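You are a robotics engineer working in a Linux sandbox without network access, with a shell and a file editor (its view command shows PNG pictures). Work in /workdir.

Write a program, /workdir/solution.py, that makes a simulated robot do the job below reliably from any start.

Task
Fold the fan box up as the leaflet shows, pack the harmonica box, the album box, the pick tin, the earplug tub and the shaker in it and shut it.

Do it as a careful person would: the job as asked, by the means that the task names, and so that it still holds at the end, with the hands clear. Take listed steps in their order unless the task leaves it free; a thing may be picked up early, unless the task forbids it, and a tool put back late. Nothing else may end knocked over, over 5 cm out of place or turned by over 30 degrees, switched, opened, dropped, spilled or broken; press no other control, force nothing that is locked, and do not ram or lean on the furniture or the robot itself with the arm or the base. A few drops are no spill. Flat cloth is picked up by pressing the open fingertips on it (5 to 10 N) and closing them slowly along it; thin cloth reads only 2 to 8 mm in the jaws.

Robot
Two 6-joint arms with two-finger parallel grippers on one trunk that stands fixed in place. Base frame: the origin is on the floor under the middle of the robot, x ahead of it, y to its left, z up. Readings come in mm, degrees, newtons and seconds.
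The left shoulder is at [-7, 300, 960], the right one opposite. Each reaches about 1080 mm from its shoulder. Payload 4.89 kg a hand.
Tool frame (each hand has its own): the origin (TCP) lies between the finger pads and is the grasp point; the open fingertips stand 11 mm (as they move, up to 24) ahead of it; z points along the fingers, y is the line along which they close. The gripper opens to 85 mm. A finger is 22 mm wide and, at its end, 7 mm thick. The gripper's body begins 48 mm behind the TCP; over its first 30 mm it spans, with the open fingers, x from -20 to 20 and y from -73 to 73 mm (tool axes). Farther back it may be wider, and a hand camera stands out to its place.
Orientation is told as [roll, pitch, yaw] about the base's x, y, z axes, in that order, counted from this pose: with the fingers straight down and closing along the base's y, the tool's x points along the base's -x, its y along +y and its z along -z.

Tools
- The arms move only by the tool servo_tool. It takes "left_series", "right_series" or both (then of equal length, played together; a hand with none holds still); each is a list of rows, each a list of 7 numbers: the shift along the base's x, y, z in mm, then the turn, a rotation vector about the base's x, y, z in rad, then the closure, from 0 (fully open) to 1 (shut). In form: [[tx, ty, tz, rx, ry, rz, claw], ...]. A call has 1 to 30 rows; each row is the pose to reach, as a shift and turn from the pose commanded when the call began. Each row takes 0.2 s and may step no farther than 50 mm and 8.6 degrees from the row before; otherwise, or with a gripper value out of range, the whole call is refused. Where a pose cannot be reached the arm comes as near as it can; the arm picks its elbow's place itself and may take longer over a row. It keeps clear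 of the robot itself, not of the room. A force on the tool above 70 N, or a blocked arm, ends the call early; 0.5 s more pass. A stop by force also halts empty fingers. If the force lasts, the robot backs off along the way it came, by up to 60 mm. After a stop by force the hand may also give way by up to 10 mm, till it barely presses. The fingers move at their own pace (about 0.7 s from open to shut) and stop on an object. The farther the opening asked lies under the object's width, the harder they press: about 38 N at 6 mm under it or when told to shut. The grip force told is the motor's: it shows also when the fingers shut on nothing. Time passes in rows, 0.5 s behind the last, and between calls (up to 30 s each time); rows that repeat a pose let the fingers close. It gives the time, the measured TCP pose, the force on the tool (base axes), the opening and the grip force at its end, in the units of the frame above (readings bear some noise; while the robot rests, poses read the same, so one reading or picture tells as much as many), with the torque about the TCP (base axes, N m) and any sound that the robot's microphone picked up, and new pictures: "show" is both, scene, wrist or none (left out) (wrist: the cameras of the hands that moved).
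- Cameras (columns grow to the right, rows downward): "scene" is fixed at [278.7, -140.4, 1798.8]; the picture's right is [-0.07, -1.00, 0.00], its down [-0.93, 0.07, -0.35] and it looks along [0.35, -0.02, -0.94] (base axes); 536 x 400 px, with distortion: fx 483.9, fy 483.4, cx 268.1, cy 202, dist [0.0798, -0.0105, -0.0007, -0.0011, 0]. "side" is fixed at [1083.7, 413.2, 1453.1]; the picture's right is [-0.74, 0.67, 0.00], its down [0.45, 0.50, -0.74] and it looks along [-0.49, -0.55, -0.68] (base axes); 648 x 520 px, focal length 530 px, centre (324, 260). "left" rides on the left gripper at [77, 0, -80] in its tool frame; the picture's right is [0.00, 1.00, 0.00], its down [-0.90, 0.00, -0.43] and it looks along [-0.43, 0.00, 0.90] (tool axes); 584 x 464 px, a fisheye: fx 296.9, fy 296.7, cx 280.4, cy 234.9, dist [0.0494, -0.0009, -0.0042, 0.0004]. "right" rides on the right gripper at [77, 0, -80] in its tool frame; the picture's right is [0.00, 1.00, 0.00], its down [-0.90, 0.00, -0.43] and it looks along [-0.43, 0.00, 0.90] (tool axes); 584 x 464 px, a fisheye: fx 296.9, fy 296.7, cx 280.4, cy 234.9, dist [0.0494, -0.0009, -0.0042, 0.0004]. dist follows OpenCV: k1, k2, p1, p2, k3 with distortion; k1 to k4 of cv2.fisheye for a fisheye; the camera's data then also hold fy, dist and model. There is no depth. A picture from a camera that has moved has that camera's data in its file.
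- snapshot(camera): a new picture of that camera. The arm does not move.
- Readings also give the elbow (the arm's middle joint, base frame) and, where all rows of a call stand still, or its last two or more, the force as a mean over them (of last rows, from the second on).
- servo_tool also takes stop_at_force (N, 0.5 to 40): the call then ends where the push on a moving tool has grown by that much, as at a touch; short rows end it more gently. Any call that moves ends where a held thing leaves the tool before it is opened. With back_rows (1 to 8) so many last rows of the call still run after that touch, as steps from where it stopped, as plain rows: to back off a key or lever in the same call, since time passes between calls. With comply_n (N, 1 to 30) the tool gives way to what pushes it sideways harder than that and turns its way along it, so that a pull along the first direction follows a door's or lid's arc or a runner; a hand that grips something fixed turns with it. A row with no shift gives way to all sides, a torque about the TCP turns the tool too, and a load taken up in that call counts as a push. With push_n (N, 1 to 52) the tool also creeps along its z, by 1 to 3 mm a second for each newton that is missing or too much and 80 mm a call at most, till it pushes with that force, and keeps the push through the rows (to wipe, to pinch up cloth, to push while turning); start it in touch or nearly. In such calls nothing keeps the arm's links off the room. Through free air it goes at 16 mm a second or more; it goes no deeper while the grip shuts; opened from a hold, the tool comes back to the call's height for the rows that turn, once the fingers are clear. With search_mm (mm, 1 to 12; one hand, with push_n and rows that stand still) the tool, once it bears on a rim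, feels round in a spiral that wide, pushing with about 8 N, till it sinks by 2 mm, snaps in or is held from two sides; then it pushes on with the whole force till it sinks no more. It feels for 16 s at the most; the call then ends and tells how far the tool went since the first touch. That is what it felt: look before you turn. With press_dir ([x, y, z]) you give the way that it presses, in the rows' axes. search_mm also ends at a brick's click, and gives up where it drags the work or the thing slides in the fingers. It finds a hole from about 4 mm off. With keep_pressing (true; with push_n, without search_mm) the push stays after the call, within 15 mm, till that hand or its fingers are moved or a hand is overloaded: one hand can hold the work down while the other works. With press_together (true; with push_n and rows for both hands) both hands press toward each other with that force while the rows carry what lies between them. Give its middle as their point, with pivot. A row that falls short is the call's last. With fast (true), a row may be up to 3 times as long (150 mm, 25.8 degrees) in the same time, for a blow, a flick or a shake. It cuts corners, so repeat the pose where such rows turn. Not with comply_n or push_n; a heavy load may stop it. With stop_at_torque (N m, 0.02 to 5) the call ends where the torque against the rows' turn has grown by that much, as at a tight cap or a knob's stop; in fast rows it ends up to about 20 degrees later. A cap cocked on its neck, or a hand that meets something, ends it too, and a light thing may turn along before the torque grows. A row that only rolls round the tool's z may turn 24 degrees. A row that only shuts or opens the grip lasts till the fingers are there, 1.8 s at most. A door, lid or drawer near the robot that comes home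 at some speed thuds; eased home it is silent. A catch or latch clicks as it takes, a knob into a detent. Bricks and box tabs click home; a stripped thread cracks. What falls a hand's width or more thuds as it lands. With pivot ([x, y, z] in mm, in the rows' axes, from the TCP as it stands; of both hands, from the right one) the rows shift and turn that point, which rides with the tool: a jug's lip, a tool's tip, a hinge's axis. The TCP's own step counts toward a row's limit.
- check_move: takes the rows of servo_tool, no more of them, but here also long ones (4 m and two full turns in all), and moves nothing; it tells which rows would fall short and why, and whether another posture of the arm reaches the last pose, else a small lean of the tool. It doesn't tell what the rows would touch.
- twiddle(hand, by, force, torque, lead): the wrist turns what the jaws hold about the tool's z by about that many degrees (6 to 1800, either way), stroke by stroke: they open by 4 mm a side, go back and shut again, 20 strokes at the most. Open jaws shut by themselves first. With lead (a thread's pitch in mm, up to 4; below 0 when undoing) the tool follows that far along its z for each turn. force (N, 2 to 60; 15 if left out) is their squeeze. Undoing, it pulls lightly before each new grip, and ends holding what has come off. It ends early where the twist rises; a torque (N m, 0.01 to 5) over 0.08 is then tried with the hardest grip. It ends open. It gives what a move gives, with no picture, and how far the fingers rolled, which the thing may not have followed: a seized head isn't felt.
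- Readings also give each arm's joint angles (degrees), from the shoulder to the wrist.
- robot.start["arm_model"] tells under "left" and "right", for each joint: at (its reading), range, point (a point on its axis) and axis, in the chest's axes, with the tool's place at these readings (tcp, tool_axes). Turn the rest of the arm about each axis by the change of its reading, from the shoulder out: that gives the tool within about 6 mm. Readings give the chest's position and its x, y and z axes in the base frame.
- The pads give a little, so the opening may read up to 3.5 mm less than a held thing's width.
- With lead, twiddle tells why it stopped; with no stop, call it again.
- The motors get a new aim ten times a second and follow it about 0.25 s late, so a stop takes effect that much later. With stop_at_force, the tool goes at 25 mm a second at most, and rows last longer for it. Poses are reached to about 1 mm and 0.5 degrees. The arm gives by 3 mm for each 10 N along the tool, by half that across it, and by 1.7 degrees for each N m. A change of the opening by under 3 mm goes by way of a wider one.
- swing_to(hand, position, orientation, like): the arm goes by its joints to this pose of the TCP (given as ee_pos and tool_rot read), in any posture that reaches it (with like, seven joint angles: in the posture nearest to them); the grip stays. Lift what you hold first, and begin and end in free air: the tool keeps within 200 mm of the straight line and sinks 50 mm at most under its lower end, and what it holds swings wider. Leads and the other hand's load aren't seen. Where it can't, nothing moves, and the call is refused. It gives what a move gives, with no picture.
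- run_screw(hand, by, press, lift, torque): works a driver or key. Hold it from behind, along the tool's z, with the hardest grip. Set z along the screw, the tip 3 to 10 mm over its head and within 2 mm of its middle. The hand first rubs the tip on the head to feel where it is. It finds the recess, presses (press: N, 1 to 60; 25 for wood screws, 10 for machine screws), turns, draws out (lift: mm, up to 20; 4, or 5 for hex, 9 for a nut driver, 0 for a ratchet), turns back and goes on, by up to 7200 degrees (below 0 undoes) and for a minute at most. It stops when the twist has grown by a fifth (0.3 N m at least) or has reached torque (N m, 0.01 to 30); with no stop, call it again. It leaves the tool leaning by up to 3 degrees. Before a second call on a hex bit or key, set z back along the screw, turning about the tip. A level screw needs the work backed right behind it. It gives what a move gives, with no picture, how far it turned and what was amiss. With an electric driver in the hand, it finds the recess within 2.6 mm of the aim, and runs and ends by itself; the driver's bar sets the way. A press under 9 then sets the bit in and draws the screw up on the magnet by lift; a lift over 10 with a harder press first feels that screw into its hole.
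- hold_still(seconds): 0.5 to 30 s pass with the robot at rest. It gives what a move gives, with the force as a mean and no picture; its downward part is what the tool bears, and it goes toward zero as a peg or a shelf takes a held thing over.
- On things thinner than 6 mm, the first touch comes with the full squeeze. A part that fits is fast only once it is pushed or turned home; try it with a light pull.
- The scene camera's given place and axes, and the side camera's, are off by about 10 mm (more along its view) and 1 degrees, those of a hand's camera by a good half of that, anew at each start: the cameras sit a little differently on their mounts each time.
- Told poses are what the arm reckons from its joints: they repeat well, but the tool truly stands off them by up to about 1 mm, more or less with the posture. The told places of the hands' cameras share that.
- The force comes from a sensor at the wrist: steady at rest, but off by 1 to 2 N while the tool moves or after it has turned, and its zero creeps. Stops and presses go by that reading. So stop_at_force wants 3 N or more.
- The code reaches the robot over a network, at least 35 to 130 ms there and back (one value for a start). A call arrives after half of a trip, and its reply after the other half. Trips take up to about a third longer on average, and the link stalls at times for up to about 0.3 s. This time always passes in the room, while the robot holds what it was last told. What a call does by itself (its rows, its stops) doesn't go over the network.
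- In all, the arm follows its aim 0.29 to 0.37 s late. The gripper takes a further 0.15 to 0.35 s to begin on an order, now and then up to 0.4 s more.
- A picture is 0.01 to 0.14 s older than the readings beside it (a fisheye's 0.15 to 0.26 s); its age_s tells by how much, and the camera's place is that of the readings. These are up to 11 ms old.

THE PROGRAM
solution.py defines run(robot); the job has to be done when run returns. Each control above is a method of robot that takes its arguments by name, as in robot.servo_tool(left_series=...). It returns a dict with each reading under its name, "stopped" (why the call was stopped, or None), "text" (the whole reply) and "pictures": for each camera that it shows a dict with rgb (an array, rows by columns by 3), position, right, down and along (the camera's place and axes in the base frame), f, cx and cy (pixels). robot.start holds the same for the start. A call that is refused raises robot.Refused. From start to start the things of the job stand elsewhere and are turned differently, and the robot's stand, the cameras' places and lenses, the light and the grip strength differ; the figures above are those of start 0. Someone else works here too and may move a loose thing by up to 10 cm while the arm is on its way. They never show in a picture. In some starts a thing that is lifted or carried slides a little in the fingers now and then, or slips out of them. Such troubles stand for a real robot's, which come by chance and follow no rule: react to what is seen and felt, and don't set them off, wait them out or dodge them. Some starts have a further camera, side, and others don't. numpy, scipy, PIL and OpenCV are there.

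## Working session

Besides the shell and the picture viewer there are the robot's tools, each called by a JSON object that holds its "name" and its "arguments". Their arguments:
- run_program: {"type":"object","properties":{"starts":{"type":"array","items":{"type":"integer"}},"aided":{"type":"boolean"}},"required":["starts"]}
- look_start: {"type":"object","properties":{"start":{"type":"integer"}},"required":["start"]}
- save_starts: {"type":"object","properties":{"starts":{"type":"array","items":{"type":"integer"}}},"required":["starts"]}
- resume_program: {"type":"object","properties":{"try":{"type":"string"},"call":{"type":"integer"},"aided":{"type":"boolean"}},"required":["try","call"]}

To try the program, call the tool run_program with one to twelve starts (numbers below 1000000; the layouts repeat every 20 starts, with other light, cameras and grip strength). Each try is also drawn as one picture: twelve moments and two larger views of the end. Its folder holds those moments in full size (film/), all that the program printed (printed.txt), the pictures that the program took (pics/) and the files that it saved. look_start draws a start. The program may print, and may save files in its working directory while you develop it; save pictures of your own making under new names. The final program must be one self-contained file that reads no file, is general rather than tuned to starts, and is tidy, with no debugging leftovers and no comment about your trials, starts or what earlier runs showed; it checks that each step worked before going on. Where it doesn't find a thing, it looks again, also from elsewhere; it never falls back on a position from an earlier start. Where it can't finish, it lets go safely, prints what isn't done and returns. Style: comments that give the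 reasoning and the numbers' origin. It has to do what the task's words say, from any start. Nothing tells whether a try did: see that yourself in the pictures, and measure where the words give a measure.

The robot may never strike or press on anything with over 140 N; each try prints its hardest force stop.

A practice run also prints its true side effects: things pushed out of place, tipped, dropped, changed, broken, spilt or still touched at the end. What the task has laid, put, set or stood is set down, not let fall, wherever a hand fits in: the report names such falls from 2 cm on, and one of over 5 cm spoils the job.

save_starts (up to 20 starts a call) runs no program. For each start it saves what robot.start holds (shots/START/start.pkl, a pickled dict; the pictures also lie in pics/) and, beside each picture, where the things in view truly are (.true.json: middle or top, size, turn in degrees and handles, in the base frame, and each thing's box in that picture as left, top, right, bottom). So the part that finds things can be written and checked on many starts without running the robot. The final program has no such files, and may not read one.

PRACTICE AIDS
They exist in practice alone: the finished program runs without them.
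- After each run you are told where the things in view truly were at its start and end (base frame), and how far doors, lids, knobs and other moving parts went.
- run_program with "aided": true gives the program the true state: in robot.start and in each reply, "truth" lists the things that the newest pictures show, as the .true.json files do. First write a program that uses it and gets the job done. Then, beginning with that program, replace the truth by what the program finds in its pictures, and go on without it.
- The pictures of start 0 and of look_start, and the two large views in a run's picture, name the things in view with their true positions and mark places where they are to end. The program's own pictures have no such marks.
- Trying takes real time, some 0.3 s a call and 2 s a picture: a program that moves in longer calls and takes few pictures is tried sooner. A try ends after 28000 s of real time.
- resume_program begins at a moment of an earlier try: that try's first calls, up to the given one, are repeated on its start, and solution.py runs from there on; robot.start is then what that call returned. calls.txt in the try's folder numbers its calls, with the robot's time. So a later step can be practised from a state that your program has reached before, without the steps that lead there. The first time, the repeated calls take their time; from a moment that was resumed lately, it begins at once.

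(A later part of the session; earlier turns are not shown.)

View /workdir/runs/053_start80/film.png

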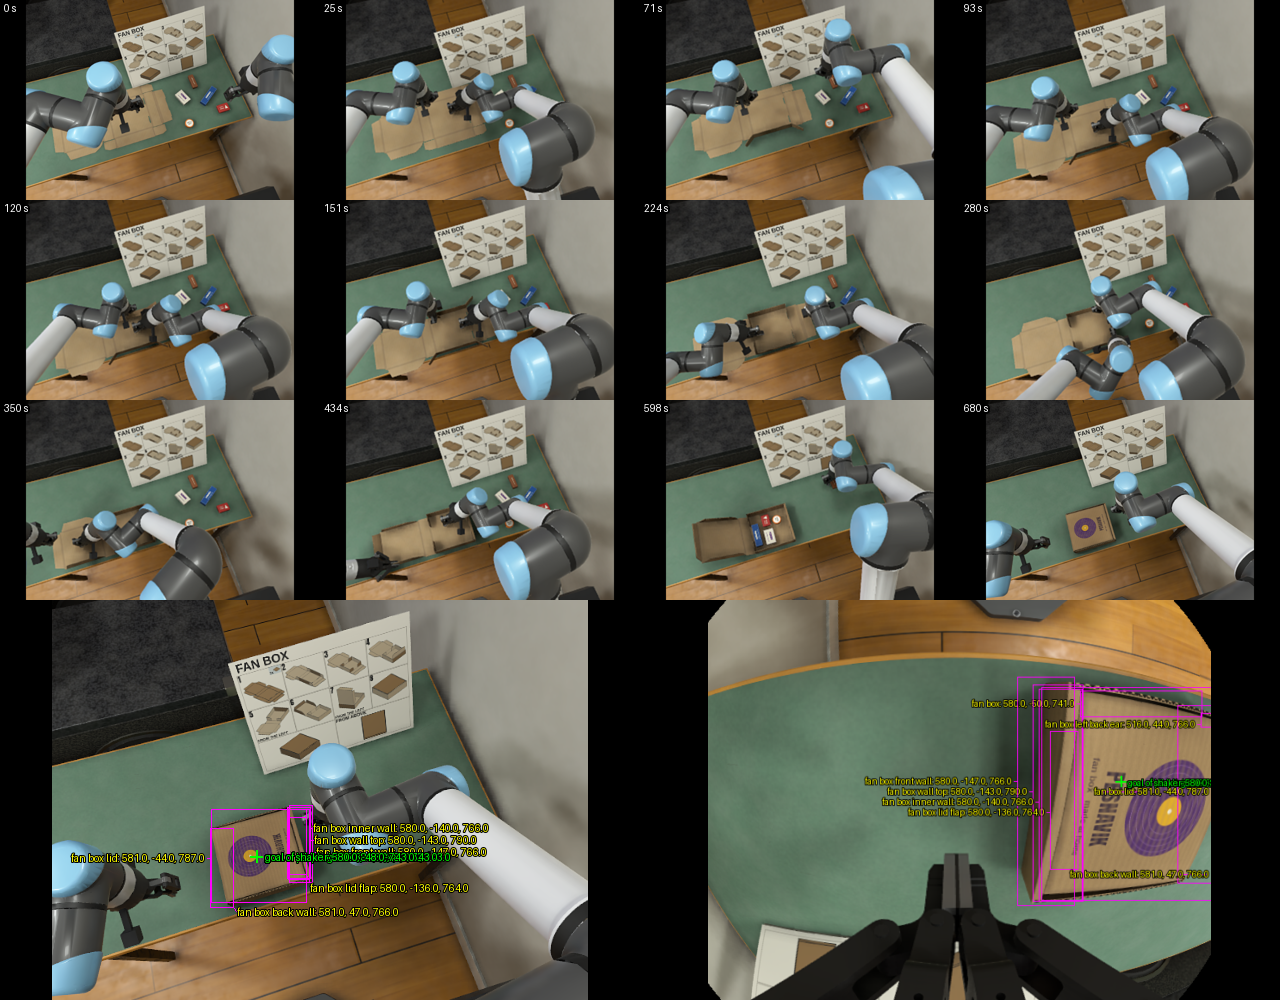

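View /workdir/runs/053_start77/film.png

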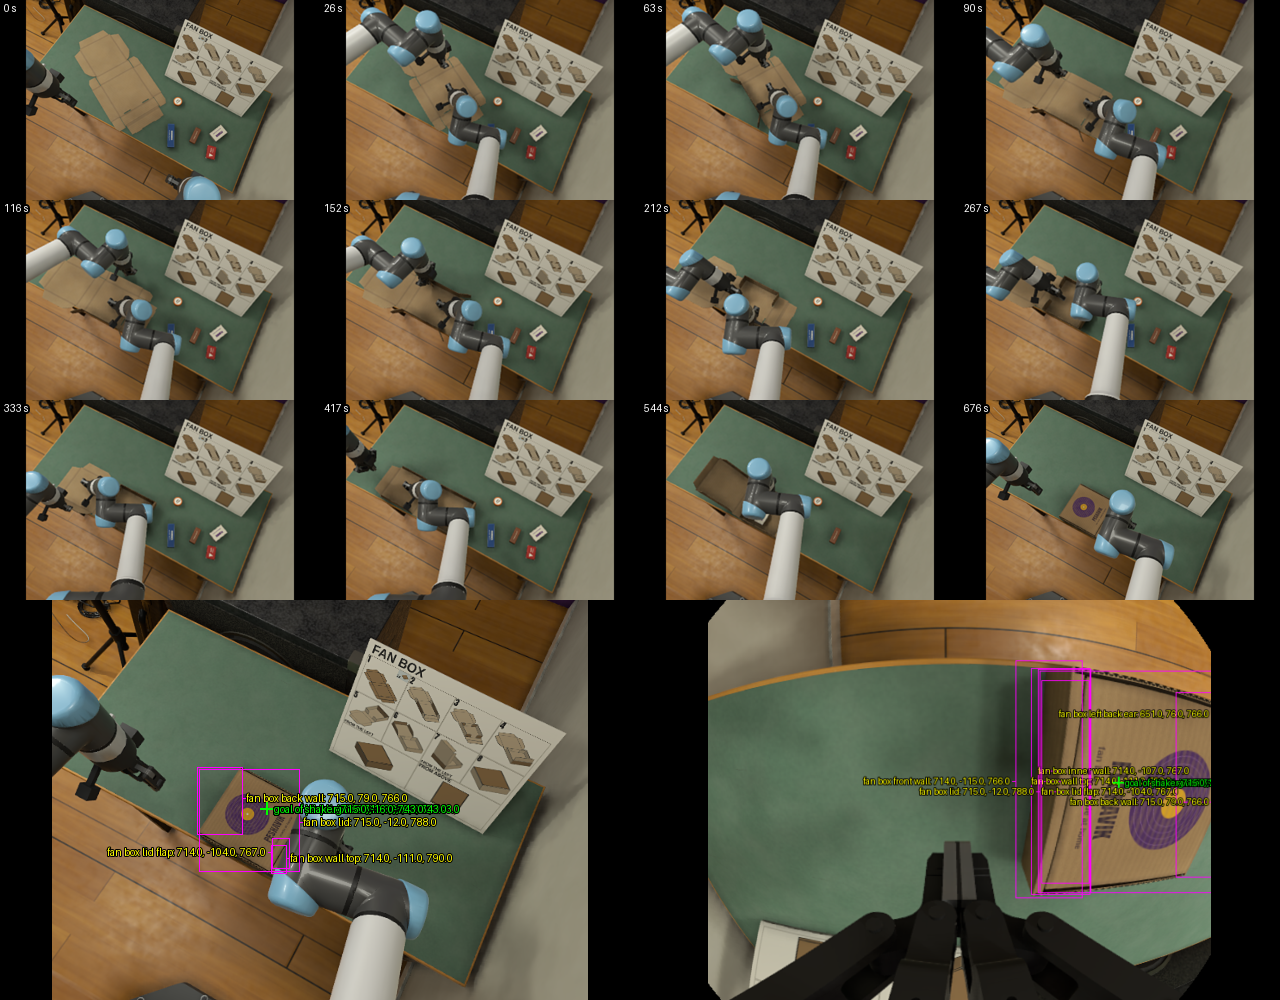

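```bash
cd /workdir && cp solution.py exp/main_053.py && sed -n 420,960p solution.py
```

```text
            | view.bright & (view.warm > 0.25) & (view.yellow > 0.17))


def is_brown(view):
    """The shaker's hue is 0.52 to 0.6; that of card nears it the darker the card is."""
    hue = view.warm - view.yellow / 2
    return (hue > 0.43 - 0.08 * view.light) & (hue < 0.75) & (np.abs(view.yellow - 0.18) < 0.18) & (view.light > -1.2)


Thing = namedtuple("Thing", "name length width height colour place")

# In the task's order; each lies with its length along x at its place in the box
# frame. Where a finger goes they are 16 mm apart, or 30 from a wall for the
# knuckles, and they stay 12 mm from where the wings go. The box is filled from
# the back, so that nothing is carried over a thing that is packed.
THINGS = (
    Thing("harmonica box", 106, 31, 23, is_blue, (-17, 66)),
    Thing("album box", 70, 45, 18, is_white, (-37, 12)),
    Thing("pick tin", 58, 40, 18, is_red, (43, 14)),
    Thing("earplug tub", 42, 42, 21, is_orange, (33, -38)),
    Thing("shaker", 75, 28, 22, is_brown, (-35, -41)),
)


def is_round(thing):
    return thing.length == thing.width


def rectangle(half_x, half_y):
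    """Points along a level rectangle's rim."""
    shares = np.linspace(-1, 1, 13)
    return np.vstack([grid(shares, (-1, 1), [0]), grid((-1, 1), shares, [0])]) * (half_x, half_y, 0)


def footprint(thing):
    if is_round(thing):
        return np.array([(*polar(thing.width / 2, angle), 0) for angle in range(0, 360, 15)])
    return rectangle(thing.length / 2, thing.width / 2)


def cover(points, xs, ys):
    """A map over xs and ys that is 1 inside the points' convex hull."""
    cells = (points[:, :2] - (xs[0], ys[0])) / (xs[1] - xs[0])
    image = np.zeros((len(xs), len(ys)), np.uint8)
    cv2.fillConvexPoly(image, cv2.convexHull(np.int32(16 * cells[:, ::-1])), 255, cv2.LINE_AA, 4)
    return np.float32(image) / 255


def grow(mask, cells):
    return cv2.dilate(mask, cv2.getStructuringElement(cv2.MORPH_ELLIPSE, (2 * cells + 1,) * 2))


def find_thing(view, state, thing, area, askew=False):
    """The thing's frame, if it lies in view in the area (x0, x1, y0, y1); else None.

    The picture is laid flat at the height of the thing's top. Its shape is tried
    at all places and turns; the best few are then fitted finely, sides included.
    A thing that may lie `askew`, as after a fall, need not fill that shape.
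    """
    own = np.float32(thing.colour(view))
    white = np.float32(is_white(view))  # all five bear white print
    coloured = np.any([other.colour(view) for other in THINGS], 0)
    # Where brown or orange blurs into green, a thin seam looks like card.
    card = np.float32((view.warm > 0.26) & (view.yellow > -0.02) & ~coloured)
    ground = np.maximum(view.table, cv2.morphologyEx(card, cv2.MORPH_OPEN, np.ones((5, 5))))
    evidence = np.maximum(own, 0.4 * white) - ground
    eye, top = view.eye(state), state["z"] + thing.height + CARD / 2

    def flattened(xs, ys, *images):
        pixels = view.project(state, grid(xs, ys, [top]).reshape(len(xs), len(ys), 3))
        return [sample(image, pixels) for image in images]

    def fitted(guess):
        xs, ys = guess[0] + span(90, 0.75), guess[1] + span(90, 0.75)
        maps = flattened(xs, ys, evidence, own, np.maximum(own, white), ground)

        def outline(x, y, yaw):
            upper = apply(level_frame(x, y, top, yaw), footprint(thing))
            lower = eye + (upper - eye) * (eye[2] - top) / (eye[2] - top + thing.height)
            return cover(np.vstack([upper, lower]), xs, ys)

        for size in (4, 4, 4, 2, 2, 2, 1, 1, 1, 0.5, 0.5):
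            for nudge in np.eye(3) * size:
                guess = max((guess, guess + nudge, guess - nudge), key=lambda g: np.sum(outline(*g) * maps[0]))
        inside = outline(*guess)
        around = grow(inside, 9) - grow(inside, 3)
        _, own_in, known_in, ground_in = (np.average(image, weights=inside) for image in maps)
        _, _, known_out, ground_out = (np.average(image, weights=around) for image in maps)
        # The tub's orange is only a rim round its label. Ground must lie all
        # round, which rules out the drawings on the leaflet.
        slack = 0.2 if askew else 0
        if (own_in > (0.12 if is_round(thing) else 0.45 - slack) and known_in > 0.5 - slack
                and ground_in < 0.3 + slack and known_out < 0.3 + slack and ground_out > 0.4 - slack):
            return level_frame(*guess[:2], state["z"], guess[2])
        return None

    xs, ys = np.arange(*area[:2], 3.0), np.arange(*area[2:], 3.0)
    flat, = flattened(xs, ys, evidence)
    yaws = [0] if is_round(thing) else range(0, 180, 10)
    shapes = [cover(footprint(thing) @ turn("z", yaw).T, span(66, 3), span(66, 3)) for yaw in yaws]
    scores = np.array([cv2.filter2D(flat, -1, 1.5 * shape - 0.5 * grow(shape, 3)) for shape in shapes])
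    for _ in range(3):
        yaw, row, column = np.unravel_index(scores.argmax(), scores.shape)
        spot = fitted(np.array([xs[row], ys[column], yaws[yaw]]))
        # A fit that has run to the area's border lies on the room's floor or the leaflet.
        if spot is not None and np.all((spot[:2, 3] - area[::2] > 12) & (area[1::2] - spot[:2, 3] > 12)):
            return spot
        scores[:, max(row - 12, 0):row + 12, max(column - 12, 0):column + 12] = -np.inf
    return None


def clearance(points, spot, thing):
    """How far the points stay from a thing that lies at this spot, seen from above."""
    local = np.abs(apply(np.linalg.inv(spot), points)[:, :2])
    if is_round(thing):
        return np.hypot(*local.T).min() - thing.width / 2
    return (local - (thing.length / 2, thing.width / 2)).max(1).min()


# ---------------------------------------------------------------------- arms

STIFFNESS = 2.8   # N per mm by which a fingertip is kept from its aim
FINGER = 11.0     # half a finger's width
OPEN = 85.0
ROWS = 30         # the most that one call takes
DOWN = np.diag([-1.0, 1.0, -1.0])
# From the arm's model: where its first, upright axis stands, how far an upright
# tool reaches from there, and how far the fingertips are from the wrist.
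FIRST_AXIS = {LEFT: (60.0, 420.0), RIGHT: (60.0, -420.0)}
REACH, HAND_LENGTH = 895.0, 263.0

Pose = namedtuple("Pose", "place axes gap", defaults=[0])


def tool(yaw=0, lean=(0, 0)):
    """Fingers down, turned by yaw, the wrist leaning toward x and y by so much.

    At yaw 0 the fingers close along y, with the camera on the robot's side.
    """
    return swing((-lean[1], lean[0], 0)) @ turn("z", yaw) @ DOWN


def tip_length(gap):
    """How far the tips stand ahead of the TCP: they swing on 57.5 mm links."""
    return np.sqrt(57.5 ** 2 - (gap / 2 - 5.7) ** 2) - 33


class Arms:
    """Moves the fingertips through poses that are told in `self.frame`."""

    def __init__(self, robot):
        self.robot, self.reply = robot, robot.start
        self.frame = np.eye(4)
        self.clicks = 0
        self.aims = {hand: self.reading(hand) for hand in HANDS}

    def reading(self, hand):
        return Pose(np.array(self.reply[f"{hand}_ee_pos"], float),
                    turn("xyz", self.reply[f"{hand}_tool_rot"]) @ DOWN,
                    min(self.reply[f"{hand}_finger_gap"], OPEN))

    def to_tcp(self, pose):
        axes = self.frame[:3, :3] @ pose.axes
        return Pose(apply(self.frame, pose.place) - axes[:, 2] * tip_length(pose.gap), axes, pose.gap)

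    def to_tip(self, tcp):
        inverse = np.linalg.inv(self.frame)
        return Pose(apply(inverse, tcp.place + tcp.axes[:, 2] * tip_length(tcp.gap)),
                    inverse[:3, :3] @ tcp.axes, tcp.gap)

    def measured(self, hand):
        return self.to_tip(self.reading(hand))

    def aim(self, hand, shift=(0, 0, 0)):
        pose = self.to_tip(self.aims[hand])
        return pose._replace(place=pose.place + shift)

    def raised(self, hand, height):
        return self.aim(hand, (0, 0, max(0, height - self.aim(hand).place[2])))

    def force(self, hand):
        """Its zero shifts by 3 to 4 N as the tool turns, so use differences."""
        told = self.reply.get(f"{hand}_mean force", self.reply[f"{hand}_contact_force"])
        return self.frame[:3, :3].T @ told

    def holds(self, hand):
        return self.reading(hand).gap > self.aims[hand].gap + 1.5

    def take(self, reply):
        self.reply = reply
        self.clicks += reply["text"].count("click")

    def wait(self, seconds):
        self.take(self.robot.hold_still(seconds=seconds))

    def rows(self, ways, step):
        """Poses along these ways of the TCP, at most `step` mm and 7.5 degrees apart."""
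        rows = {hand: [self.aims[hand]] for hand in ways}
        for leg in range(max(map(len, ways.values()))):
            legs = {}
            for hand, way in ways.items():
                start, end = rows[hand][-1], way[min(leg, len(way) - 1)]
                legs[hand] = start, end, Rotation.from_matrix(end.axes @ start.axes.T).as_rotvec(degrees=True)
            count = 1 + int(max(max(np.linalg.norm(end.place - start.place) / step, np.linalg.norm(twist) / 7.5)
                                for start, end, twist in legs.values()))
            for hand, (start, end, twist) in legs.items():
                rows[hand] += [Pose(start.place + (end.place - start.place) * share,
                                    swing(twist * share) @ start.axes,
                                    start.gap + (end.gap - start.gap) * share)
                               for share in np.arange(1, count + 1) / count]
        return {hand: poses[1:] for hand, poses in rows.items()}

    def encode(self, hand, pose):
        aim = self.aims[hand]
        twist = Rotation.from_matrix(pose.axes @ aim.axes.T).as_rotvec()
        return np.r_[pose.place - aim.place, twist, np.clip(1 - pose.gap / OPEN, 0, 1)].tolist()

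    def stops_allowed(self, stop, rows):
        """How often a move with these rows left may be stopped for this reason.

        Card that yields between the fingers is reported as a thing leaving the
        tool. A press may peak over the force limit; such a hand is within 25 mm
        (70 N) of its aim, whereas one that has run into something is not.
        """
        if "left the tool" in stop:
            return 10
        hand = RIGHT if "right hand" in stop else LEFT
        pressing = np.linalg.norm(rows[hand][-1].place - self.aims[hand].place) < 25
        return TRIES - 1 if "limit" in stop and pressing else 0

    def move(self, ways, step=35, rest=1, carrying=False, **options):
        """Move each hand through its list of poses; tell if it got to the end.

        It doesn't at a touch that `stop_at_force` asked for, or where a carried
        thing slips out. After a harmless stop the move is taken up again, and
        both hands are given back the press that every stop takes from them.
        """
        rows = self.rows({hand: [self.to_tcp(pose) for pose in way] for hand, way in ways.items()}, step)
        rows = {hand: poses + poses[-1:] * rest for hand, poses in rows.items()}
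        stops = 0
        while any(rows.values()):
            series = {f"{hand}_series": [self.encode(hand, pose) for pose in poses[:ROWS]]
                      for hand, poses in rows.items()}
            self.take(self.robot.servo_tool(**series, **options))
            if "out of reach" in self.reply["text"]:  # that ends the call too
                self.aims.update({hand: self.reading(hand)._replace(gap=rows[hand][-1].gap) for hand in ways})
                if any(np.linalg.norm(self.aims[hand].place - rows[hand][-1].place) > 10 for hand in ways):
                    raise Trouble("a pose is out of the arm's reach")
                break
            stop = self.reply["stopped"]
            if not stop:
                self.aims.update({hand: poses[:ROWS][-1] for hand, poses in rows.items()})
                rows = {hand: poses[ROWS:] for hand, poses in rows.items()}
                continue
            row = re.search(r"in row (\d+)", stop)
            done, stops = int(row[1]) if row else 1, stops + 1
            for hand in HANDS:
                poses = rows.get(hand, [self.aims[hand]])
                rows[hand] = poses[done:] or poses[-1:]
                self.aims[hand] = self.reading(hand)._replace(gap=rows[hand][0].gap)
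            if "as was asked" in stop:
                return False
            if stops > self.stops_allowed(stop, rows):
                raise Trouble(f"a move was {stop}")
            if carrying and not any(map(self.holds, ways)):
                return False
            rows = self.rows(rows, step)
        return True

    def go(self, hand, *poses, **options):
        return self.move({hand: poses}, **options)

    def grip(self, hand, gap):
        """Open or close the fingers with their tips kept in place; gives the gap."""
        self.go(hand, self.aim(hand)._replace(gap=gap), rest=4)
        return self.measured(hand).gap

    def view(self, hand):
        return View(hand, self.robot.snapshot(camera=hand)["pictures"][hand])


# ------------------------------------------------------- looking at the bench

TRIES = 3
CLEAR = 75.0  # a fingertip this high passes over the 51 mm walls

# A hand camera sits about 6 mm and 0.7 degrees off its told place.
MOUNT_SPREADS = {(hand, axis): 6.0 if axis < 3 else 0.7 for hand in HANDS for axis in range(6)}
# A hand that holds the card down leans to its own side, to leave the other room.
HOLDING = {LEFT: tool(lean=(0, 35)), RIGHT: tool(lean=(0, -35))}


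class Bench:
    """The arms, and what their cameras have found out about box and things."""

    def __init__(self, robot):
        self.arms = Arms(robot)
        self.edge = None  # base-frame x of the table's near edge
        self.end = None   # base-frame y of its right end
        self.spots = {}   # each thing's frame where it was last seen
        # Until the blank is found, its frame is the middle of the arms' reach.
        self.adopt({"x": 650.0, "y": 0.0, "z": TABLE_Z, "yaw": 0.0})

    def adopt(self, state):
        self.state = state
        self.arms.frame = box_frame(state)

    def from_base(self, x, y, height, axes, gap=0):
        """The box-frame pose of a place over the table told in the base frame."""
        inverse = np.linalg.inv(self.arms.frame)
        return Pose(apply(inverse, (x, y, self.state["z"] + height)), inverse[:3, :3] @ axes, gap)

    def clears_wall(self, pose):
        """Tell if the forearm stays off the room's wall with the right hand at this pose.

        The forearm ends 127 mm right of the wrist and 100 mm behind it. With its
        thickness it has to stay 55 mm inside the table's end, where the wall is.
        """
        wrist = apply(self.arms.frame, pose.place - HAND_LENGTH * pose.axes[:, 2])
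        x, y = wrist[:2] - FIRST_AXIS[RIGHT]
        heading = np.arctan2(y, x) - np.arcsin(127 / np.hypot(x, y))
        return wrist[1] - 127 * np.cos(heading) - 100 * np.sin(heading) > self.end + 55

    def off_wall(self, pose, axis=(1, 0, 0)):
        """The right hand's pose, leaning about the axis till it clears the wall, by 39 at most."""
        for lean in range(40):
            leaning = pose._replace(axes=swing(np.multiply(axis, -lean * np.sign(axis[0]))) @ pose.axes)
            if self.clears_wall(leaning):
                break
        return leaning

    def find_blank(self):
        """Find the flat blank roughly, from where the hands are or from higher up."""
        arms, start = self.arms, self.state
        for x in (None, 480, 720):
            if x:
                arms.move({LEFT: [self.from_base(x, 150, 330, tool())],
                           RIGHT: [self.from_base(x, -200, 330, tool())]}, rest=2)
            views = [arms.view(hand) for hand in HANDS]
            fit = fit_outline(views, search_box(views, start, 260, 55),
                              {"x": 20, "y": 20, "yaw": 5, **MOUNT_SPREADS}, (16, 12, 6, 3))
            if fit.count > 120 and fit.share > 0.75:
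                self.adopt({key: fit.state[key] for key in PLACE_KEYS})
                return
        raise Trouble("the flat fan box is not to be seen")

    def survey(self):
        """Measure the blank, the table and both cameras' mounts together.

        Views with the hand turned and tilted tell the mount's error from the
        blank's place. They only agree if nobody moved the blank meanwhile.
        """
        stations = (((10, 110, 190, tool()), (0, -330, 200, tool())),
                    ((0, 260, 130, tool(-90)), (0, -150, 130, tool(90))),
                    ((0, 170, 110, HOLDING[LEFT]), (30, -70, 120, tool())),
                    ((-10, 70, 120, tool()), (0, -100, 100, HOLDING[RIGHT])))
        for _ in range(TRIES):
            self.find_blank()
            views = []
            for station in stations:
                self.arms.move({hand: [self.from_base(self.state["x"] + x, self.state["y"] + y, height, axes)]
                                for hand, (x, y, height, axes) in zip(HANDS, station)}, rest=2)
                views += [self.arms.view(hand) for hand in HANDS]
            fit = fit_outline(views, self.state, {"x": 20, "y": 20, "z": 15, "yaw": 5, **MOUNT_SPREADS},
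                              (24, 12, 6, 3, 3))
            if fit.count > 700 and fit.share > 0.85:
                self.adopt(fit.state)
                self.edge, self.end = table_corner(views, self.state)
                self.note_things(views[1], THINGS)
                return
        raise Trouble("the views of the flat box do not agree")

    def track(self, view):
        """Measure the box's place anew in this view; tell if that worked.

        A fit near the known place competes with one after a wider search, since
        someone may have moved the box by 10 cm.
        """
        spreads = {"x": 8, "y": 8, "yaw": 3, **{name: 5 for name in PANELS if self.state.get(name)}}
        fit = fit_outline([view], self.state, spreads)
        rival = fit_outline([view], search_box([view], self.state, 130, 30), spreads)
        if rival.count * rival.share > 1.15 * fit.count * fit.share:
            fit = rival
        if fit.count < 35 or fit.share < 0.6:
            return False
        self.adopt({**self.state, **{key: fit.state[key] for key in PLACE_KEYS}})
        return True

    def look(self, hand, *poses):
        """Go through the poses, measure the box from there and give the view."""
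        for _ in range(TRIES):
            if poses:
                self.arms.go(hand, *poses, rest=2)
            view = self.arms.view(hand)
            if self.track(view):
                return view
            poses = [self.arms.aim(hand, (-15, 0, 60))]
        raise Trouble("the fan box is out of sight or out of shape")

    def angle(self, view, name, lowest=0, highest=120):
        self.state[name] = fold_angle(view, self.state, name, lowest, highest)
        return self.state[name]

    def note_things(self, view, things, askew=False):
        """Note where those of the things lie that the view shows, and list them."""
        y = view.eye(self.state)[1]
        # The leaflet stands from 320 mm behind the edge on.
        area = self.edge, self.edge + 325, max(y - 420, self.end), y + 420
        found = {thing: find_thing(view, self.state, thing, area, askew) for thing in things}
        found = {thing: spot for thing, spot in found.items() if spot is not None}
        self.spots.update(found)
        return list(found)

    def seek(self, things):
        """Look over the table with the right hand till all these things are seen."""
        missing = list(things)
        middle = np.mean([spot[1, 3] for thing, spot in self.spots.items() if thing in things]
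                         or self.state["y"] - 350)
        # 200 mm up the camera takes in the table's depth.
        stations = ((140, middle, 0), (210, middle + 60, 0), (90, middle, -45),
                    (150, self.state["y"] - 100, 0), (150, self.end + 180, 0))
        for askew in (False, True):
            for x, y, yaw in stations:
                y = min(y, self.state["y"])  # short of the raised lid
                self.arms.go(RIGHT, self.arms.raised(RIGHT, 90),
                             self.off_wall(self.from_base(self.edge + x, y, 200, tool(yaw))), rest=2)
                seen = self.note_things(self.arms.view(RIGHT), missing, askew)
                missing = [thing for thing in missing if thing not in seen]
                if not missing:
                    return
        raise Trouble(f"the {missing[0].name} is not to be seen")

    def things_end(self):
        """The base-frame y up to which the things lie on the table."""
        return max(apply(spot, footprint(thing))[:, 1].max() for thing, spot in self.spots.items())


# ------------------------------------------------------------------- folding
# A crease springs back to about 0.58 of the angle it was bent to, less 8
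# degrees. So whatever has to stay upright is bent over to 160 degrees or more.

def hold_down(bench, hand, x, y, *way, force=40):
    """Pin the card to the table, and look at it with the other hand from the way's end."""
    arms, axes = bench.arms, HOLDING[hand]
    for _ in range(TRIES):
        start = arms.raised(hand, 14)
        arms.go(hand, start, Pose((x, y, start.place[2]), axes), Pose((x, y, 14), axes), step=25)
        free = arms.force(hand)[2]
        # The leaning tips touch at a height of 4. An arm is softer the farther
        # it reaches, so the force that is still missing is added afterward.
        arms.go(hand, Pose((x, y, 4 - force / STIFFNESS), axes), step=5, rest=2)
        missing = force - (arms.force(hand)[2] - free)
        if missing > 0.7 * force:
            raise Trouble("the holding hand does not feel the card")
        arms.go(hand, arms.aim(hand, (0, 0, -missing / 2.2)), step=5)
        bench.look(OTHER[hand], *way)
        if np.linalg.norm(arms.aim(hand).place[:2] - (x, y)) < 15:
            return
        arms.go(hand, arms.raised(hand, CLEAR))
    raise Trouble("the box does not stay under the holding hand")


class Hinge:
    """Poses of a shut, upright finger whose side face works on a panel.

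    The side is flat; the finger's back is rounded and rides up on card.
    """

    def __init__(self, name, length, y=0):
        self.name, self.length = name, length
        self.outward = PANELS[name].outward
        self.origin = PANELS[name].crease * (1, 1, 0) + (0, y, 0)
        self.axes = tool(-90 * self.outward[1])

    def at(self, out, height):
        return Pose(self.origin + self.outward * (out + FINGER) + (0, 0, height), self.axes)

    def arc(self, radius, angles, above=CARD / 2):
        return [self.at(*polar(radius, angle) + (0, above)) for angle in angles]


def lift_edge(bench, hand, hinge, viewpoint, force=24):
    """Break a flat panel's crease, so that its edge stands off the table.

    No finger gets under flat card. Pressed against the cut edge, though, it
    takes the edge up by friction; the other hand pins the blank against that.
    """
    arms, holder, outside = bench.arms, OTHER[hand], hinge.length + 6
    # The edge is only 2.8 mm high, so the table's height is felt on the card.
    arms.go(hand, hinge.at(-16, 60), hinge.at(-16, 9), rest=0)
    arms.go(hand, hinge.at(-16, -0.5), step=4, rest=2)
    hinge.origin[2] = arms.measured(hand).place[2] - 2.5
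    for _ in range(TRIES + 1):
        start = arms.raised(hand, 12)
        arms.go(hand, start, hinge.at(outside, start.place[2]), hinge.at(outside, 0.7), step=15, rest=2)
        free = arms.force(hand)
        radius = hinge.length - force / STIFFNESS
        # The holder leans into the push, or the blank would creep away with it.
        brace = hinge.outward * force / 8
        arms.move({hand: [hinge.at(radius, 0.7)], holder: [arms.aim(holder, brace)]}, step=4, rest=2)
        radius -= np.clip((force - (arms.force(hand) - free) @ hinge.outward) / STIFFNESS, -3, 4)
        # Bent by some 45 degrees, the crease keeps 17: that lets a fingertip under.
        arms.go(hand, *hinge.arc(radius, np.linspace(0, 49, 8), 0.9), step=5)
        still_on_edge = np.linalg.norm(arms.force(hand) - free) > 5
        height = 0.75 * radius + 7
        arms.move({hand: [hinge.at(0.9 * hinge.length, height), hinge.at(outside + 3, height),
                          hinge.at(outside + 3, CLEAR)], holder: [arms.aim(holder, -brace)]}, step=12, rest=0)
        bench.state[hinge.name] = 12 * still_on_edge
        bench.look(hand, viewpoint)
        if still_on_edge:
            return
        force += 2
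    raise Trouble("the card's edge does not come up")


def fold_up(bench, hinge, bend, seconds, viewpoint, least):
    """Sweep a panel up with the left hand, on along `bend`, and hold it there.

    It is done when the panel, seen from the viewpoint, stays at `least` degrees.
    """
    arms, scale = bench.arms, hinge.length / 48
    rise = [hinge.at(hinge.length + 9, 3), hinge.at(42 * scale, 3),
            hinge.at(31 * scale, 16 * scale), hinge.at(15 * scale, 28 * scale)]
    for _ in range(TRIES):
        if bench.state.get(hinge.name, 0) < 10:
            lift_edge(bench, LEFT, hinge, viewpoint)
        arms.go(LEFT, hinge.at(hinge.length + 9, CLEAR), hinge.at(hinge.length + 9, 20), rest=0)
        arms.go(LEFT, *rise, *bend, step=9)
        if seconds:
            arms.wait(seconds)
        arms.go(LEFT, *bend[::-1], hinge.at(20, 42), hinge.at(22, CLEAR), step=15, rest=0)
        bench.state[hinge.name] = least + 10
        if bench.angle(bench.look(LEFT, viewpoint), hinge.name) >= least:
            return
    raise Trouble("a panel does not stay up")


def fold_side(bench, x):
    viewpoint = Pose((75 + 40 * x, 70, 120), tool())
    hold_down(bench, RIGHT, -10 * x, -10, viewpoint)
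    hinge = Hinge(("side", x), SIDE_HEIGHT, 10)
```

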